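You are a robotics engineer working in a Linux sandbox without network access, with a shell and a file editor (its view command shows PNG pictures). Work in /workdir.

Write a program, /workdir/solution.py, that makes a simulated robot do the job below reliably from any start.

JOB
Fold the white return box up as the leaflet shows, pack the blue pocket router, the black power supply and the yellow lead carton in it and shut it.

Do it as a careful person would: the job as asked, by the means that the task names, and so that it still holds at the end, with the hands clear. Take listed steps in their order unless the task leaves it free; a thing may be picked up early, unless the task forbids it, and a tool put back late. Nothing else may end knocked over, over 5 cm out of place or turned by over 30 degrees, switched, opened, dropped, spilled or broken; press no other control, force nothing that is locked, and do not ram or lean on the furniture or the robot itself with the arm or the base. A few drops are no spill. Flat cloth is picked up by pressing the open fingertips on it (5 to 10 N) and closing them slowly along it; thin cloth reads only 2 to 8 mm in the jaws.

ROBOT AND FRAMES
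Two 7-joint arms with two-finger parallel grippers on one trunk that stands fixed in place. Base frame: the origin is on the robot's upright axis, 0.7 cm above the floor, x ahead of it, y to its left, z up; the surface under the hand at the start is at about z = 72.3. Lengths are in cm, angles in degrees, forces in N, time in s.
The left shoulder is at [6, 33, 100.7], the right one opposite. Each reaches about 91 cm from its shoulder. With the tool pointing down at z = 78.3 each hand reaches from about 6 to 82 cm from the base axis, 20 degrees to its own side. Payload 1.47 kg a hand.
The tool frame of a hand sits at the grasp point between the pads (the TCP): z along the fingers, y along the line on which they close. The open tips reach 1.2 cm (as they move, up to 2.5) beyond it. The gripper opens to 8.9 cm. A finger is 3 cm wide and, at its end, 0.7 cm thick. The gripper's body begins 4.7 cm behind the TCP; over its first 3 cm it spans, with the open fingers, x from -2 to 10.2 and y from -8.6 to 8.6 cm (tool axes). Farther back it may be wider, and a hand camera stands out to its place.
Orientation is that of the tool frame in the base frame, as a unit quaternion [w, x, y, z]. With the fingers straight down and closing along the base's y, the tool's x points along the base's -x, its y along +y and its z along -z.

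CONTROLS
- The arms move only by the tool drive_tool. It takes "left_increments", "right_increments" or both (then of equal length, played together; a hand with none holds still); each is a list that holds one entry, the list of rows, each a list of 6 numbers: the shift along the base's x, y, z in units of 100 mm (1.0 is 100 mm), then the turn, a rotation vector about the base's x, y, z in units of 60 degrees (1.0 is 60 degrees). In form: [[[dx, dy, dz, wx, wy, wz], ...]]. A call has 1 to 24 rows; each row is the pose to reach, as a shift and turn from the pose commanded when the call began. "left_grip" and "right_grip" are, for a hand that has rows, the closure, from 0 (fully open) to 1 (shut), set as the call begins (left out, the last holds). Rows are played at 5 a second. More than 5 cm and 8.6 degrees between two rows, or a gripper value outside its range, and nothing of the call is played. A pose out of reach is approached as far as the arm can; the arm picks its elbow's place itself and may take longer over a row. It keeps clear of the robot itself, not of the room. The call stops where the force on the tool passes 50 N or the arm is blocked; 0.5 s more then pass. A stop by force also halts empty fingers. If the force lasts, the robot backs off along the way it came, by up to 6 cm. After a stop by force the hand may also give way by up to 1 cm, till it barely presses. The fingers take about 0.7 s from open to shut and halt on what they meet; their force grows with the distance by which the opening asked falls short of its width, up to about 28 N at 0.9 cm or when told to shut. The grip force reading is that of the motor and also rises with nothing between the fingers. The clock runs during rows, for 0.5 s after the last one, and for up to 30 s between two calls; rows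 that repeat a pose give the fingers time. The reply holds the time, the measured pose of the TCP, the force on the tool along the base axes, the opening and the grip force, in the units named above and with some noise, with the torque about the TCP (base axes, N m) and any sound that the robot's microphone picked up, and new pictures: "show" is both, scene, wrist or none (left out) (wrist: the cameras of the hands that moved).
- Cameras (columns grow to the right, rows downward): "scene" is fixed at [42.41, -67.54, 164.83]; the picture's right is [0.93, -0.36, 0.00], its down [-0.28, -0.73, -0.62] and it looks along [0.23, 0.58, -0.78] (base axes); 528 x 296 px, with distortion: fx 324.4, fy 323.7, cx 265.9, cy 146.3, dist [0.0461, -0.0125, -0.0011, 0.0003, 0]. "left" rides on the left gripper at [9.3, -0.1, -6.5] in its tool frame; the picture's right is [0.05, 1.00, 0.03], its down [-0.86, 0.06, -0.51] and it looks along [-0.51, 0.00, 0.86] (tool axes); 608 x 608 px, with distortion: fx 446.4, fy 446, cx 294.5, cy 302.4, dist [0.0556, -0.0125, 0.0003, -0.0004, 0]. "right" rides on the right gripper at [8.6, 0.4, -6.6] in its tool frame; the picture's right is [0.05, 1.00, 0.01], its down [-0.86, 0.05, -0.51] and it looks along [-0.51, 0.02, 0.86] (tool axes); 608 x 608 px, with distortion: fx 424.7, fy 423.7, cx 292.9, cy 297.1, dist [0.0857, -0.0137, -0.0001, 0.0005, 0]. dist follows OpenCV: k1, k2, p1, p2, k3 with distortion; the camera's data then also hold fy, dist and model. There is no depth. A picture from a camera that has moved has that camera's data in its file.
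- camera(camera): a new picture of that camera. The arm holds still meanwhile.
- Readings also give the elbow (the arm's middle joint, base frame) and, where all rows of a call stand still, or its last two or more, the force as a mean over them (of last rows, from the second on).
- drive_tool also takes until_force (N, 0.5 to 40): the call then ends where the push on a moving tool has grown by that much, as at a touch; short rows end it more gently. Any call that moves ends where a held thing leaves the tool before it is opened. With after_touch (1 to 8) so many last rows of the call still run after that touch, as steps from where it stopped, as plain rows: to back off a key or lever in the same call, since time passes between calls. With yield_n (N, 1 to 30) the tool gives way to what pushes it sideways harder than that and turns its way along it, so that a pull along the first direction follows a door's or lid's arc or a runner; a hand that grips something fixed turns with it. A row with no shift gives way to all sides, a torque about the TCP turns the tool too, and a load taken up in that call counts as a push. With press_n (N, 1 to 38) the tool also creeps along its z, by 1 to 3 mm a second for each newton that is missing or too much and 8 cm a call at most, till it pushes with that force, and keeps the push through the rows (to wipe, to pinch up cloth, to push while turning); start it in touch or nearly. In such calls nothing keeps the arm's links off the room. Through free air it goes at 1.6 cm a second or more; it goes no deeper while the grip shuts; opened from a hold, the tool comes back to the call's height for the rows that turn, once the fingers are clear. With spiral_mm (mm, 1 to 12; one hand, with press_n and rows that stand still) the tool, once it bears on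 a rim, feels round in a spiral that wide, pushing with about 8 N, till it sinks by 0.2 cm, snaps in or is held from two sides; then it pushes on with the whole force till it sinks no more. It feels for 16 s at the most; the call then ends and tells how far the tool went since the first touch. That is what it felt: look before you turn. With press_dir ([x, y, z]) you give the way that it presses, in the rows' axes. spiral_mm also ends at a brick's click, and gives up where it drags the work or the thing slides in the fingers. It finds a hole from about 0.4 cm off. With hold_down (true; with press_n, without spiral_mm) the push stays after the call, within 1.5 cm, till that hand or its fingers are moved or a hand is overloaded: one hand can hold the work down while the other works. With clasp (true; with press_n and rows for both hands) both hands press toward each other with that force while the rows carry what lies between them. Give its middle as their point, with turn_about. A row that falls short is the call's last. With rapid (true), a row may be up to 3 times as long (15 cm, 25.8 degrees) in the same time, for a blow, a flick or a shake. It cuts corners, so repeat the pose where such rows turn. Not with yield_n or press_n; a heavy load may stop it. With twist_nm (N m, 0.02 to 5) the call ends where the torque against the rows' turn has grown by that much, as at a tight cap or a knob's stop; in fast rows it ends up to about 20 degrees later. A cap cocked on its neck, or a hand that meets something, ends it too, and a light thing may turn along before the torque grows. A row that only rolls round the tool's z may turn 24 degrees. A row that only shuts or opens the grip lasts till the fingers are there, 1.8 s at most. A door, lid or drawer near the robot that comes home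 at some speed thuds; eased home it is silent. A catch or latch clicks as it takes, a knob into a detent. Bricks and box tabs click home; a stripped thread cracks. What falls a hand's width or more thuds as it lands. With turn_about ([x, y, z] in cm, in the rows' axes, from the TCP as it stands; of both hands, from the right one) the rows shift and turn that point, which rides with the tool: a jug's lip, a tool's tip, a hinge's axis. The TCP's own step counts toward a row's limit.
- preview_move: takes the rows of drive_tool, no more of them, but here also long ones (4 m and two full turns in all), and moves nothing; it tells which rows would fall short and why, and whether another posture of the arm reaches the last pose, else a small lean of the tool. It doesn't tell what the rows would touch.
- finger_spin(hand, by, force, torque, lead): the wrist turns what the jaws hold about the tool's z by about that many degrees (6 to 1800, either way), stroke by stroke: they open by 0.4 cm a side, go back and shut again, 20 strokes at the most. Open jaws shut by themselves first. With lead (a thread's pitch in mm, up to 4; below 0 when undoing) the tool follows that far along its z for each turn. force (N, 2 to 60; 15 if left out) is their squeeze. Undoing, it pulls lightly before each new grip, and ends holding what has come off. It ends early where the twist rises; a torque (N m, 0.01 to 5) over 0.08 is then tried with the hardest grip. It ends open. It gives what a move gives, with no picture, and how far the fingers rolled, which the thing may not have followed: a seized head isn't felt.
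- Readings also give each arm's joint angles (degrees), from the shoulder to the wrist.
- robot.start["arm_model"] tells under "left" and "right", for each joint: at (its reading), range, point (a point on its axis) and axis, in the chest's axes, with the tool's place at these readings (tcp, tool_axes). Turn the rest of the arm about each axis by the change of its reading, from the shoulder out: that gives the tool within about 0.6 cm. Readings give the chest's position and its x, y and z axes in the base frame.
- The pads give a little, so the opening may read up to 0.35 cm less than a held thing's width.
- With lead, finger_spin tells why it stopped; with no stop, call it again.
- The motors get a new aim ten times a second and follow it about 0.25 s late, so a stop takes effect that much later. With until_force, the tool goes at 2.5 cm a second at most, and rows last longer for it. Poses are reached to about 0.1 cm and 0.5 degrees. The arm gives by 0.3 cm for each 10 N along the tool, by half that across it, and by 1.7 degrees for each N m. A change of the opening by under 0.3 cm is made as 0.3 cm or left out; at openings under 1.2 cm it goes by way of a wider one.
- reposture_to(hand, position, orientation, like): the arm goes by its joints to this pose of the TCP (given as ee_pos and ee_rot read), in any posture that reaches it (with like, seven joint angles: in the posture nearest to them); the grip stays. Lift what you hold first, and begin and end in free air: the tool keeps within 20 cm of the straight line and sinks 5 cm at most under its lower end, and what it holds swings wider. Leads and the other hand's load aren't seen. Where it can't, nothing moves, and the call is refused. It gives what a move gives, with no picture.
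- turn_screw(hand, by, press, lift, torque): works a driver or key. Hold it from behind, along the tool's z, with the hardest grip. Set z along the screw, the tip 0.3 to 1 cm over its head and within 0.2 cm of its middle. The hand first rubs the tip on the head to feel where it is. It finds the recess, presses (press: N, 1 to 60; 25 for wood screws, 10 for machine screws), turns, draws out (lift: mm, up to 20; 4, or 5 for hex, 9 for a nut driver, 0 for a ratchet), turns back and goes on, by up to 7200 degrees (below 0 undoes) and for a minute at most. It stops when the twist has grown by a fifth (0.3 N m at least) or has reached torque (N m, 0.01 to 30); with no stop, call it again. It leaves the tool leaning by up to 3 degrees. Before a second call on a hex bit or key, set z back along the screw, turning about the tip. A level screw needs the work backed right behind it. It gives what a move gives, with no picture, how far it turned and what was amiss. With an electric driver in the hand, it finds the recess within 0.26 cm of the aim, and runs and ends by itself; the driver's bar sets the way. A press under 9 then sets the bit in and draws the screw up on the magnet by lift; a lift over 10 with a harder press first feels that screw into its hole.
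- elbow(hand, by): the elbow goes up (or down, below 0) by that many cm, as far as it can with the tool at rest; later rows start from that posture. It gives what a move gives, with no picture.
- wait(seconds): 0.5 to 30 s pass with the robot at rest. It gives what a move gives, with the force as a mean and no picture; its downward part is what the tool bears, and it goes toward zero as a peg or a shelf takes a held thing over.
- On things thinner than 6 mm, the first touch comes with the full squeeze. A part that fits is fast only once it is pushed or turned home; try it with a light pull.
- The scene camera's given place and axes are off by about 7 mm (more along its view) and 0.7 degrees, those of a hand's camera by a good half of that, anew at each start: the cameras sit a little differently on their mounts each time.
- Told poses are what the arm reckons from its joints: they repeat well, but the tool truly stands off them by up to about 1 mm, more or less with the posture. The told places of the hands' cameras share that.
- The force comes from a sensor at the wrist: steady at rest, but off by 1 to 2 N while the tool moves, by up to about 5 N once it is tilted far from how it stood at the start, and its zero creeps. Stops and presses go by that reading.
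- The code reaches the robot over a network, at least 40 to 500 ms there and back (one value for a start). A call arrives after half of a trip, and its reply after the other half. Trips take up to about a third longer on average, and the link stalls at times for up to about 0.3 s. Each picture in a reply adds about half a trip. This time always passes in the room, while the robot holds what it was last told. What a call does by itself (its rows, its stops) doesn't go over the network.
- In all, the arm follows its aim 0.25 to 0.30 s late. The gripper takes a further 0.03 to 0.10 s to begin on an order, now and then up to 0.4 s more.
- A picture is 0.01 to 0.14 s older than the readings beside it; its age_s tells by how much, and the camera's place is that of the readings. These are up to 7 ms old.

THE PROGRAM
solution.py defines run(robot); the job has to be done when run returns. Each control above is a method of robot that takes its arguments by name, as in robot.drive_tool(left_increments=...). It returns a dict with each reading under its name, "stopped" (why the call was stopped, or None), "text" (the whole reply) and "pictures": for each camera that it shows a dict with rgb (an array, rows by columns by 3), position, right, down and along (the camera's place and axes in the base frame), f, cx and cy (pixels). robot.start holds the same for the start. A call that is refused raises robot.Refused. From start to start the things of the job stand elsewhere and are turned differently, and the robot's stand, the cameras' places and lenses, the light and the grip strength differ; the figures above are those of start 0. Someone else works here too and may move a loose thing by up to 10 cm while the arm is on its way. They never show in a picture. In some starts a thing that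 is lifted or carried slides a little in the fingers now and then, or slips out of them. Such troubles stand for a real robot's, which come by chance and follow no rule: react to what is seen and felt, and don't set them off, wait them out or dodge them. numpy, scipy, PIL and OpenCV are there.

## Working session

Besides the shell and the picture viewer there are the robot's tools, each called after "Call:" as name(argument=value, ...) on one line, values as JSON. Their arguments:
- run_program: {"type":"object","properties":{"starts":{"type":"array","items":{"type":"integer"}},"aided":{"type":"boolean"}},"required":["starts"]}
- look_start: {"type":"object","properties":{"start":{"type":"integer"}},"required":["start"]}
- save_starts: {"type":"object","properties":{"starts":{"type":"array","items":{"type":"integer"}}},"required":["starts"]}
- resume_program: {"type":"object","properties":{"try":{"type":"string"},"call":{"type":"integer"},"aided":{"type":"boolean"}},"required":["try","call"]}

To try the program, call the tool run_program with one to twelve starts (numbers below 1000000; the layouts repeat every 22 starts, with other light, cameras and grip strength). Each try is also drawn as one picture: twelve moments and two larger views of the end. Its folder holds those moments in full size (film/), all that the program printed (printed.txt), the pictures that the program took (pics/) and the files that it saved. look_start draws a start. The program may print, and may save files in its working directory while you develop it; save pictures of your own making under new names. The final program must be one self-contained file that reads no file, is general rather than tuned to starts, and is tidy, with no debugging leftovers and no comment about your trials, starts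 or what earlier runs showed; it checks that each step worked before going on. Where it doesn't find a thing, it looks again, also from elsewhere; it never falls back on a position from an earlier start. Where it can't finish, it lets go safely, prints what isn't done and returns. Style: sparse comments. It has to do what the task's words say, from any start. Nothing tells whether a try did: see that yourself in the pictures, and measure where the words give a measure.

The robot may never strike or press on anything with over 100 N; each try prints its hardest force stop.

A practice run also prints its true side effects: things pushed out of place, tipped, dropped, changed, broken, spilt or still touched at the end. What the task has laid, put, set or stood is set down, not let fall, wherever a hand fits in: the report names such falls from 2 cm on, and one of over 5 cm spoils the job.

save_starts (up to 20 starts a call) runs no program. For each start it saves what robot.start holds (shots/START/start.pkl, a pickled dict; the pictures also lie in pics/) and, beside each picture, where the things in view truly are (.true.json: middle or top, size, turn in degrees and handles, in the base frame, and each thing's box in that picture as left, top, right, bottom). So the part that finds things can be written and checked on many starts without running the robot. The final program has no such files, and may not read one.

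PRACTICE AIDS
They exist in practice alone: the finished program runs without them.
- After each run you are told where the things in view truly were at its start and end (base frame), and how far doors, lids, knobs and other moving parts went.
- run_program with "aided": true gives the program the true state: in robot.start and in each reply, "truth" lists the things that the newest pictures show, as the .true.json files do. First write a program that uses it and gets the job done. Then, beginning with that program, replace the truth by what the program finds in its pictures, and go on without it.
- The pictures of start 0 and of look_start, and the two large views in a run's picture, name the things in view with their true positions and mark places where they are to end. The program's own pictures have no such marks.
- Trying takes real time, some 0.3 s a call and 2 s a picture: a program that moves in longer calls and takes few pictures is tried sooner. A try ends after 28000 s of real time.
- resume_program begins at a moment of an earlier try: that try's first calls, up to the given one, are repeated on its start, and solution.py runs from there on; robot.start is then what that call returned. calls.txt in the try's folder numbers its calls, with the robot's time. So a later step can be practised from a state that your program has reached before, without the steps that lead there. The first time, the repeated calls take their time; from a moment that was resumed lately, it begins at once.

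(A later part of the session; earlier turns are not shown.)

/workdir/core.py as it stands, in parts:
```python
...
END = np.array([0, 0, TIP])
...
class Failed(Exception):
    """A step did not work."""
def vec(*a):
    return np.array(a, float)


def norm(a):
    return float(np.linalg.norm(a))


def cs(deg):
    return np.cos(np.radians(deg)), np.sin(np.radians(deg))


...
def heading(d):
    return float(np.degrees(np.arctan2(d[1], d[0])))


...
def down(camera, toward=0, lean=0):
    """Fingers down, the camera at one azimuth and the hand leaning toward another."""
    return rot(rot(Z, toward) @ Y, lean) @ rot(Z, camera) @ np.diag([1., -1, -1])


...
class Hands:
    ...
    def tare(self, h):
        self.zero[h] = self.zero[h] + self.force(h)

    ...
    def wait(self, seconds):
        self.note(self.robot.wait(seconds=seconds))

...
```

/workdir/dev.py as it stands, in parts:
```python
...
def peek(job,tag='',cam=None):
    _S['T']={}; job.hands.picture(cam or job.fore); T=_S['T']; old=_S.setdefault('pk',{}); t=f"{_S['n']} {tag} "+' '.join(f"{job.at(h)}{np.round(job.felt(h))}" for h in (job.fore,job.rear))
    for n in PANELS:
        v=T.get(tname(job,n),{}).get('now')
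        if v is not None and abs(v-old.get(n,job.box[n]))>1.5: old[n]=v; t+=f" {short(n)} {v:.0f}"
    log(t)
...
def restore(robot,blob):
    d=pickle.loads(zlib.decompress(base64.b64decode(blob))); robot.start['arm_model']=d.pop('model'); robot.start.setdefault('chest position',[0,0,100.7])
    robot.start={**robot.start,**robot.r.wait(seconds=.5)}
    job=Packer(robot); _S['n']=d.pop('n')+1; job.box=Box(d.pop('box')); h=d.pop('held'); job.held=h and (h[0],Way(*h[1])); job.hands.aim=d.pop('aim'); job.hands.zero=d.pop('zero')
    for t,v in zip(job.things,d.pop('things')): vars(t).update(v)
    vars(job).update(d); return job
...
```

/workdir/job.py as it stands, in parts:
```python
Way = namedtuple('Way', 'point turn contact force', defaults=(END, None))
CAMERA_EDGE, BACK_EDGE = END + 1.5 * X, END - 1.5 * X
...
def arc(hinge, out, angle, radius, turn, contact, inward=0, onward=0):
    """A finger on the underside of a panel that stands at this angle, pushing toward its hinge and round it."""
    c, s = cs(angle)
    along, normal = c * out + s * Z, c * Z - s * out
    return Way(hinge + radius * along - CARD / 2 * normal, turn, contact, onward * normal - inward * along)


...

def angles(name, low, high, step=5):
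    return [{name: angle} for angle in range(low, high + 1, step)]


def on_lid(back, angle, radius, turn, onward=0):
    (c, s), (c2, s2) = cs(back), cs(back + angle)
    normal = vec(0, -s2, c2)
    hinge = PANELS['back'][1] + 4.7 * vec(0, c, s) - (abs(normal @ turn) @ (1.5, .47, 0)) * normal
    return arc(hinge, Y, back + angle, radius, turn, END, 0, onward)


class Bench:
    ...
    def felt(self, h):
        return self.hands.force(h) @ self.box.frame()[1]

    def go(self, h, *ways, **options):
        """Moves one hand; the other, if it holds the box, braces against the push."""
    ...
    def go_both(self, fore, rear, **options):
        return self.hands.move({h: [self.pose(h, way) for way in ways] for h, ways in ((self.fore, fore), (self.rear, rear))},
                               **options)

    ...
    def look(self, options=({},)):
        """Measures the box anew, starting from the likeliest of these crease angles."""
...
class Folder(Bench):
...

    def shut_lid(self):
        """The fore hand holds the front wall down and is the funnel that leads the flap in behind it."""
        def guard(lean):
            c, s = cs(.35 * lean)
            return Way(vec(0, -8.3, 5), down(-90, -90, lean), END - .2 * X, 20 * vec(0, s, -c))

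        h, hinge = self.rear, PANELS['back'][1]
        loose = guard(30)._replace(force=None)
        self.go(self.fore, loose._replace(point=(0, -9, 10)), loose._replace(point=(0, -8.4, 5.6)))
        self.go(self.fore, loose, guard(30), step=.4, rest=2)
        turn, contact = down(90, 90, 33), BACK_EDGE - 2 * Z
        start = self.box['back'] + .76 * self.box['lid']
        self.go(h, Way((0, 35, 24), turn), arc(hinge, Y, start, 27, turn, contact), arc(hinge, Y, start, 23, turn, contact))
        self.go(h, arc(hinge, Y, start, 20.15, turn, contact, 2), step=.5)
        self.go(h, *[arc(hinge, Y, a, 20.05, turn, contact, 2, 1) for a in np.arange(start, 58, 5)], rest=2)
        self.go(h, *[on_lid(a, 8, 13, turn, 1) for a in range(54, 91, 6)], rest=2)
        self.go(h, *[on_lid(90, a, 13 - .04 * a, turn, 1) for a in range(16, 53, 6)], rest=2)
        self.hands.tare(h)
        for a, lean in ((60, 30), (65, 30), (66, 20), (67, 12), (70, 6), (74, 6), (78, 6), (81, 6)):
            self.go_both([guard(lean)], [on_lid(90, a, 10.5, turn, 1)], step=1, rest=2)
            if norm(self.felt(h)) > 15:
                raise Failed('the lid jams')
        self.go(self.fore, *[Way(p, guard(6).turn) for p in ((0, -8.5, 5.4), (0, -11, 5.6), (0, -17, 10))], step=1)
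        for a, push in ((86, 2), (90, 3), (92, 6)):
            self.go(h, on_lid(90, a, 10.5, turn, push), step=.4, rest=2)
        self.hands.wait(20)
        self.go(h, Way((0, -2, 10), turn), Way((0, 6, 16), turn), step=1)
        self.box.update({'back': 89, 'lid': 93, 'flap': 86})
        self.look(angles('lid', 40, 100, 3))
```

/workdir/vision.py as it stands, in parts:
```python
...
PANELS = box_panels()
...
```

```bash
cd /workdir && python3 - <<'E'
s=open('job.py').read()
i=s.index('    def shut_lid(self):')
s=s[:i]+'''    def shut_lid(self):
        """The fore hand holds the front wall down and rocks upright on it, which bends the flap in behind the wall."""
        def guard(lean):
            c, s = cs(.35 * lean)
            return Way(vec(0, -8.3, 5), down(-90, -90, lean), END - .2 * X, 20 * vec(0, s, -c))

        def resting_on_guard(lean, height):
            """The lid's and the flap's angle when the flap's edge lies this high on the guarding finger."""
            way = guard(lean)
            _, v, z = way.point + way.turn @ (BACK_EDGE - height * Z - way.contact) - (0, 8.05, 4.95)
            span = np.hypot(v, z)
            return (heading((z, -v)) - corner_angle(15.3, span, 3.8)), 180 - corner_angle(15.3, 3.8, span)

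        h, hinge = self.rear, PANELS['back'][1]
        loose = guard(40)._replace(force=None)
        self.go(self.fore, loose._replace(point=(0, -9, 10)), loose._replace(point=(0, -8.4, 5.6)))
        self.go(self.fore, loose, guard(40), step=.4, rest=2)
        turn, contact = down(90, 90, 33), BACK_EDGE - 2 * Z
        start = self.box['back'] + .76 * self.box['lid']
        self.go(h, Way((0, 35, 24), turn), arc(hinge, Y, start, 27, turn, contact), arc(hinge, Y, start, 23, turn, contact))
        self.go(h, arc(hinge, Y, start, 20.15, turn, contact, 2), step=.5)
        self.go(h, *[arc(hinge, Y, a, 20.05, turn, contact, 2, 1) for a in np.arange(start, 58, 5)], rest=2)
        self.go(h, *[on_lid(a, 8, 13, turn, 1) for a in range(54, 91, 6)], rest=2)
        self.go(h, *[on_lid(90, a, 13 - .04 * a, turn, 1) for a in range(16, 53, 6)], rest=2)
        self.hands.tare(h)
        height = min(np.arange(1.5, 3.3, .1), key=lambda z: abs(resting_on_guard(40, z)[1] - self.box['flap']))
        steps = [(resting_on_guard(lean, height)[0], lean) for lean in (40, 32, 24, 15, 6)]
        for a, lean in ((60, 40), *steps, (72, 6), (77, 6), (81, 6)):
            self.go_both([guard(lean)], [on_lid(90, a, 10.5, turn, 2)], step=1, rest=2)
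            peek(self, f'{a:.0f} {lean}')
            if norm(self.felt(h)) > 15:
                raise Failed('the lid jams')
        self.go(self.fore, *[Way(p, guard(6).turn) for p in ((0, -8.5, 5.4), (0, -11, 5.6), (0, -17, 10))], step=1)
        for a, push in ((86, 2), (90, 3), (92, 6)):
            self.go(h, on_lid(90, a, 10.5, turn, push), step=.4, rest=2)
            peek(self, f'{a:.0f}')
        self.hands.wait(20)
        self.go(h, Way((0, -2, 10), turn), Way((0, 6, 16), turn), step=1)
        self.box.update({'back': 89, 'lid': 93, 'flap': 86})
        self.look(angles('lid', 40, 100, 3))
'''
s=s.replace('''def angles(name,''','''def corner_angle(a, b, opposite):
    return np.degrees(np.arccos((a * a + b * b - opposite * opposite) / (2 * a * b)))


def angles(name,''')
open('job.py','w').write(s)
E
./B 048 380 'job.shut_lid()'
```

```text
(no output)
```

Call:
resume_program(try="048_start7", call=380, aided=true)

```text
start 7: the program ran to its end; ended at 923 s after 39 calls; force stops 0; side effects: none; picture: runs/049_start7/film.png
truly, at the start (base frame, cm): white return box middle [55.1, -11.3, 72.9], turned 3.0 degrees; blue pocket router middle [51.0, -36.8, 73.8], turned 72.0 degrees; white return box inside top [55.1, -11.1, 73.1], turned 3.0 degrees; black power supply middle [58.2, 32.3, 73.9], turned -36.0 degrees; yellow lead carton middle [66.0, -35.7, 73.9], turned 14.0 degrees; white return box left lid wing middle [42.6, 8.9, 72.9], turned to 0.0 degrees (shut 90.0, open 0.0); white return box lid middle [54.1, 9.2, 72.9], turned to 0.0 degrees (shut 90.0, open 0.0); white return box left back ear middle [42.1, -1.5, 72.9], turned to 0.0 degrees (shut 90.0, open 0.0); white return box back wall middle [54.6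, -0.8, 72.9], turned to -0.0 degrees (shut 90.0, open 0.0); white return box lid flap middle [53.6, 18.7, 72.9], turned to 0.0 degrees (shut 90.0, open 0.0); white return box left side middle [42.6, -12.0, 72.9], turned to 0.0 degrees (shut 90.0, open 0.0); white return box right lid wing middle [65.6, 10.1, 72.9], turned to 0.0 degrees (shut 90.0, open 0.0); white return box right back ear middle [67.1, -0.2, 72.9], turned to 0.0 degrees (shut 90.0, open 0.0); white return box left front ear middle [43.2, -22.7, 72.9], turned to -0.0 degrees (shut 90.0, open 0.0); white return box inner wall middle [55.9, -27.1, 72.9], turned to 0.0 degrees (shut 90.0, open 0.0); white return box wall top middle [55.8, -24.5, 72.9], turned to -0.0 degrees (shut 90.0, open 0.0)
truly, at the end (base frame, cm): white return box middle [51.7, -9.2, 72.9], turned 2.0 degrees; white return box wall top middle [51.9, -17.1, 77.7], turned to 88.5 degrees (shut 90.0, open 0.0); white return box front wall middle [51.9, -17.4, 75.3], turned to 89.4 degrees (shut 90.0, open 0.0); white return box inner wall middle [51.9, -16.7, 75.4], turned to 90.6 degrees (shut 90.0, open 0.0); white return box lid flap middle [51.9, -16.2, 75.1], turned to 84.7 degrees (shut 90.0, open 0.0); white return box lid middle [51.6, -8.5, 77.3], turned to 94.9 degrees (shut 90.0, open 0.0); white return box left lid wing middle [42.2, -9.1, 75.5], turned to 98.4 degrees (shut 90.0, open 0.0); white return box right lid wing middle [60.9, -8.5, 75.5], turned to 102.4 degrees (shut 90.0, open 0.0); white return box left side middle [41.5, -9.6, 75.3], turned to 89.6 degrees (shut 90.0, open 0.0); white return box right side middle [61.8, -8.9, 75.3], turned to 90.0 degrees (shut 90.0, open 0.0); white return box back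 wall middle [51.4, -1.0, 75.3], turned to 87.5 degrees (shut 90.0, open 0.0); box leaflet middle [87.7, -11.9, 86.1], turned -84.0 degrees
truly, parts that move: white return box left lid wing turns from 90 (shut) to 0 (open) degrees: 0 at the start, 0 to 171.8 on the way, 98.4 at the end; white return box lid turns from 90 (shut) to 0 (open) degrees: 0 at the start, -0.3 to 94.9 on the way, 94.9 at the end; white return box left back ear turns from 90 (shut) to 0 (open) degrees: 0 at the start, 0 to 89.4 on the way, 89.4 at the end; white return box back wall turns from 90 (shut) to 0 (open) degrees: -0 at the start, -0 to 90.6 on the way, 87.5 at the end; white return box lid flap turns from 90 (shut) to 0 (open) degrees: 0 at the start, 0 to 122.7 on the way, 84.7 at the end; white return box left side turns from 90 (shut) to 0 (open) degrees: 0 at the start, 0 to 90.3 on the way, 89.6 at the end; white return box right lid wing turns from 90 (shut) to 0 (open) degrees: 0 at the start, 0 to 172 on the way, 102.4 at the end; white return box right back ear turns from 90 (shut) to 0 (open) degrees: 0 at the start, 0 to 93.7 on the way, 89.4 at the end
```

```bash
cd /workdir && ./L | cut -c1-250
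```

```text
## runs/049_start7 419 922.6 s camera
390 60 40 [-.26 -8.39 4.76][. -3. 9.] [-.04 -.92 9.85][-. -1. 1.] front 90 top 88 inner 91 back 90 lid 62 fear+ 90 fear- 90
392 69 40 [-.27 -8.63 4.61][. -6. 6.] [-.03 -1.34 8.85][-3. 5. 7.] lid 69 flap 60
394 68 32 [-.27 -8.72 4.62][. -6. 6.] [-.03 -1.25 9.02][-3. 5. 7.] flap 66
396 66 24 [-.28 -8.76 4.66][. -7. 7.] [-.01 -1.2 9.21][-4. 7. 8.] lid 66 flap 72
398 66 15 [-.25 -8.75 4.78][-. -6. 9.] [-.04 -1.23 9.14][-2. 3. 5.] flap 88
400 65 6 [-.26 -8.75 4.85][-. -4. 11.] [-.03 -1.24 9.11][1. 1. 2.] flap 94
402 72 6 [-.26 -8.75 4.85][-. -4. 12.] [-.07 -1.6 8.15][-. 2. 2.] lid 74 flap 99
404 77 6 [-.26 -8.76 4.87][-1. -4. 12.] [-.09 -1.91 7.34][-. 1. 2.] lid 79
406 81 6 [-.26 -8.79 4.87][-. -5. 13.] [-.04 -2.07 6.83][-1. 2. 3.] lid 84 flap 95
409 86 [-.03 -17.07 10.46][-1. -. -.] [-.02 -2.27 5.96][-. . .] back 87 lid 92 flap 88
411 90 [-.03 -17.07 10.46][-1. -. -.] [-.04 -2.38 5.34][-2. . 3.] lid 94 flap 86
413 92 [-.05 -17.07 10.47][-1. -. -.] [-.03 -2.39 5.32][-3. 1. 10.]
419 shut_lid t922 q0.64 (51.6,-9.3,92.2) front 93/89 top 90/88 inner 87/91 back 90 lid 90/95 flap 86/85 side+ 94/90 fear+ 99/90 bear+ 91 wing+ 103/102 side- 94/90 fear- 98/90 bear- 86 wing- 101/98
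```

```bash
cd /workdir && ./L 049 calls.log | head -12 | cut -c1-200; ls runs/049*/pics | tail -4
```

```text
## runs/049_start7 419 922.6 s camera
382 shut_lid:997 F[.01 -8.54 5.86][-.2 .1 -.1] 
383 shut_lid:998 F[-.26 -8.38 4.83][.3 -2.5 10.] 
384 shut_lid:1001 B[-.04 28.56 8.01][. .2 .3] 
385 shut_lid:1002 B[-.07 25.98 6.59][.3 .2 .3] 
386 shut_lid:1003 B[-.05 20.33 13.17][.1 .2 .2] 
387 shut_lid:1004 B[.02 7.51 17.46][.3 .4 .2] 
388 shut_lid:1005 B[-.04 -.33 11.38][.2 .7 1.1] 
389 shut_lid:1010 F[-.26 -8.39 4.76][.1 -2.8 9.4] B[-.04 -.92 9.85][-.1 -.6 1.] 
391 shut_lid:1010 F[-.27 -8.63 4.61][.3 -5.8 6.2] B[-.03 -1.34 8.85][-2.8 4.7 7.1] 
393 shut_lid:1010 F[-.27 -8.72 4.62][.1 -6.4 5.6] B[-.03 -1.25 9.02][-3.3 5.3 6.6] 
395 shut_lid:1010 F[-.28 -8.76 4.66][.2 -7.1 6.7] B[-.01 -1.2 9.21][-3.6 6.7 8.] 
473_left.json
473_left.png
474_right.json
474_right.png
```

View /workdir/runs/049_start7/film.png

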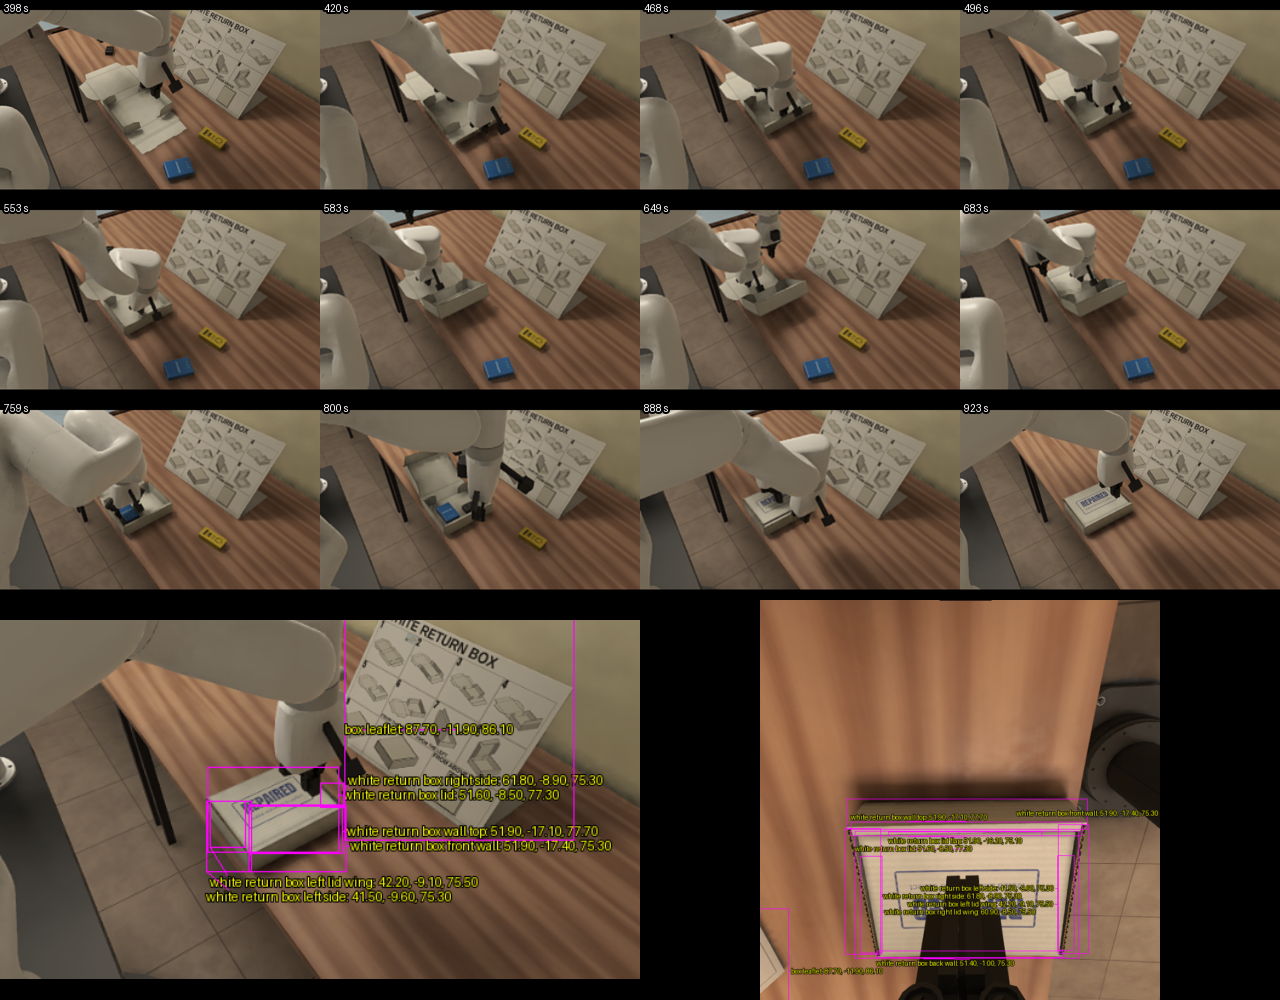

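```bash
cd /workdir
./L 048 calls.log | awk '$1>=255 && $1<=300' | cut -c1-120
```

```text
255 fold_lid_edges:954 F[-3.06 19.34 14.45][-.1 . .1] B[-.02 33.93 22.][-.3 -.3 .4] 
256 fold_lid_edges:955 F[-3.04 19.35 1.72][-.1 .3 .3] 
257 hold:633 F[-3.01 19.34 1.72][-.1 . .] 
258 hold:636 F[-3.02 19.35 .69][.9 1.4 30.9] 
259 look:653 B[-.03 26.96 17.03][. -.5 .4] 
262 catch_edge:761 F[-2.99 19.23 .69][1. 1.6 31.] B[14.89 21.95 1.08][-.1 -.3 .4] 
263 catch_edge:764 F[-2.99 19.23 .69][1. 1.6 30.9] B[14.9 21.95 -.02][-.6 .6 2.] 
264 catch_edge:764 F[-2.99 19.23 .69][1.2 1.7 30.7] B[14.9 21.95 -.02][-1.4 .9 5.3] 
265 catch_edge:772 B[14.19 21.96 -.02][7.3 .3 2.7] 
266 catch_edge:776 F[-2.99 19.23 .7][-3.3 1.6 31.3] B[14.2 21.96 -.02][7.8 -.5 7.3] 
267 prise:783 F[-2.97 19.23 .68][-12.6 1.7 32.3] B[13.35 21.97 2.16][17.8 .4 6.5] 
268 prise:785 F[-2.98 19.22 .69][.8 1.6 30.6] B[14.62 21.98 1.3][-.4 .3 .3] 
269 fold:806 F[-2.98 19.22 .69][.7 1.6 31.] B[14.86 21.96 .06][. .3 .3] 
270 fold:808 F[-2.98 19.22 .68][-3.1 .6 32.7] B[10.1 21.9 3.22][-.3 .2 .] 
271 fold:811 F[-2.98 19.22 .69][.7 1.5 30.9] B[7.01 21.98 .35][-.1 -.1 .1] 
272 fold:813 
273 fold:814 F[-2.98 19.22 .69][.9 1.8 30.] B[11.09 22.03 8.][-.3 -. -.5] 
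274 rise:625 B[11.08 21.95 11.03][-.5 -.2 -.3] 
275 look:653 B[-.03 26.96 17.01][-.7 .3 .1] 
278 fold:805 F[-3.05 19.27 .68][-.8 .9 33.] B[15.57 22.02 8.36][-.5 .1 -.5] 
279 fold:806 F[-3.05 19.27 .68][-.4 .9 32.9] B[15.61 21.9 .27][.1 -.2 -.1] 
280 fold:808 F[-3.05 19.26 .68][-3.2 .6 33.1] B[10.16 21.95 3.33][3. -.1 -.3] 
281 fold:811 F[-3.05 19.27 .68][-.4 .9 32.9] B[6.98 21.93 .66][.1 .2 3.4] 
282 fold:813 
283 fold:814 F[-3.05 19.27 .68][-.5 .9 33.2] B[11.01 22.06 8.01][-.3 . -.2] 
284 rise:625 B[11. 22.04 10.95][-.4 -.1 .1] 
285 look:653 B[-.01 26.94 17.03][-.6 .3 -.1] 
288 release:643 F[-3.05 19.22 .8][.2 .5 .4] 
289 rise:625 F[-3.07 19.22 1.18][-.2 .3 -.3] 
290 hold:633 F[2.96 19.35 1.72][. .3 -.1] 
291 hold:636 F[3.01 19.33 .72][.8 .9 30.5] 
292 look:653 B[.05 26.95 17.08][-.5 . .1] 
295 fold:805 F[2.99 19.32 .71][.8 1.1 30.3] B[-15.48 22.01 8.37][-.1 .3 -.3] 
296 fold:806 F[2.98 19.32 .71][1.3 1.1 30.5] B[-15.43 21.99 -.68][-.5 -.1 -.3] 
297 fold:808 F[2.98 19.32 .71][3.5 .6 29.6] B[-10.34 22.04 3.48][-3.6 1. -.8] 
298 fold:811 F[2.98 19.32 .7][.8 1.2 30.5] B[-7.01 22. .69][.1 .1 4.] 
299 fold:813 
300 fold:814 F[2.98 19.32 .7][.6 .7 30.7] B[-11.05 21.95 8.04][.2 .5 .2] 
```

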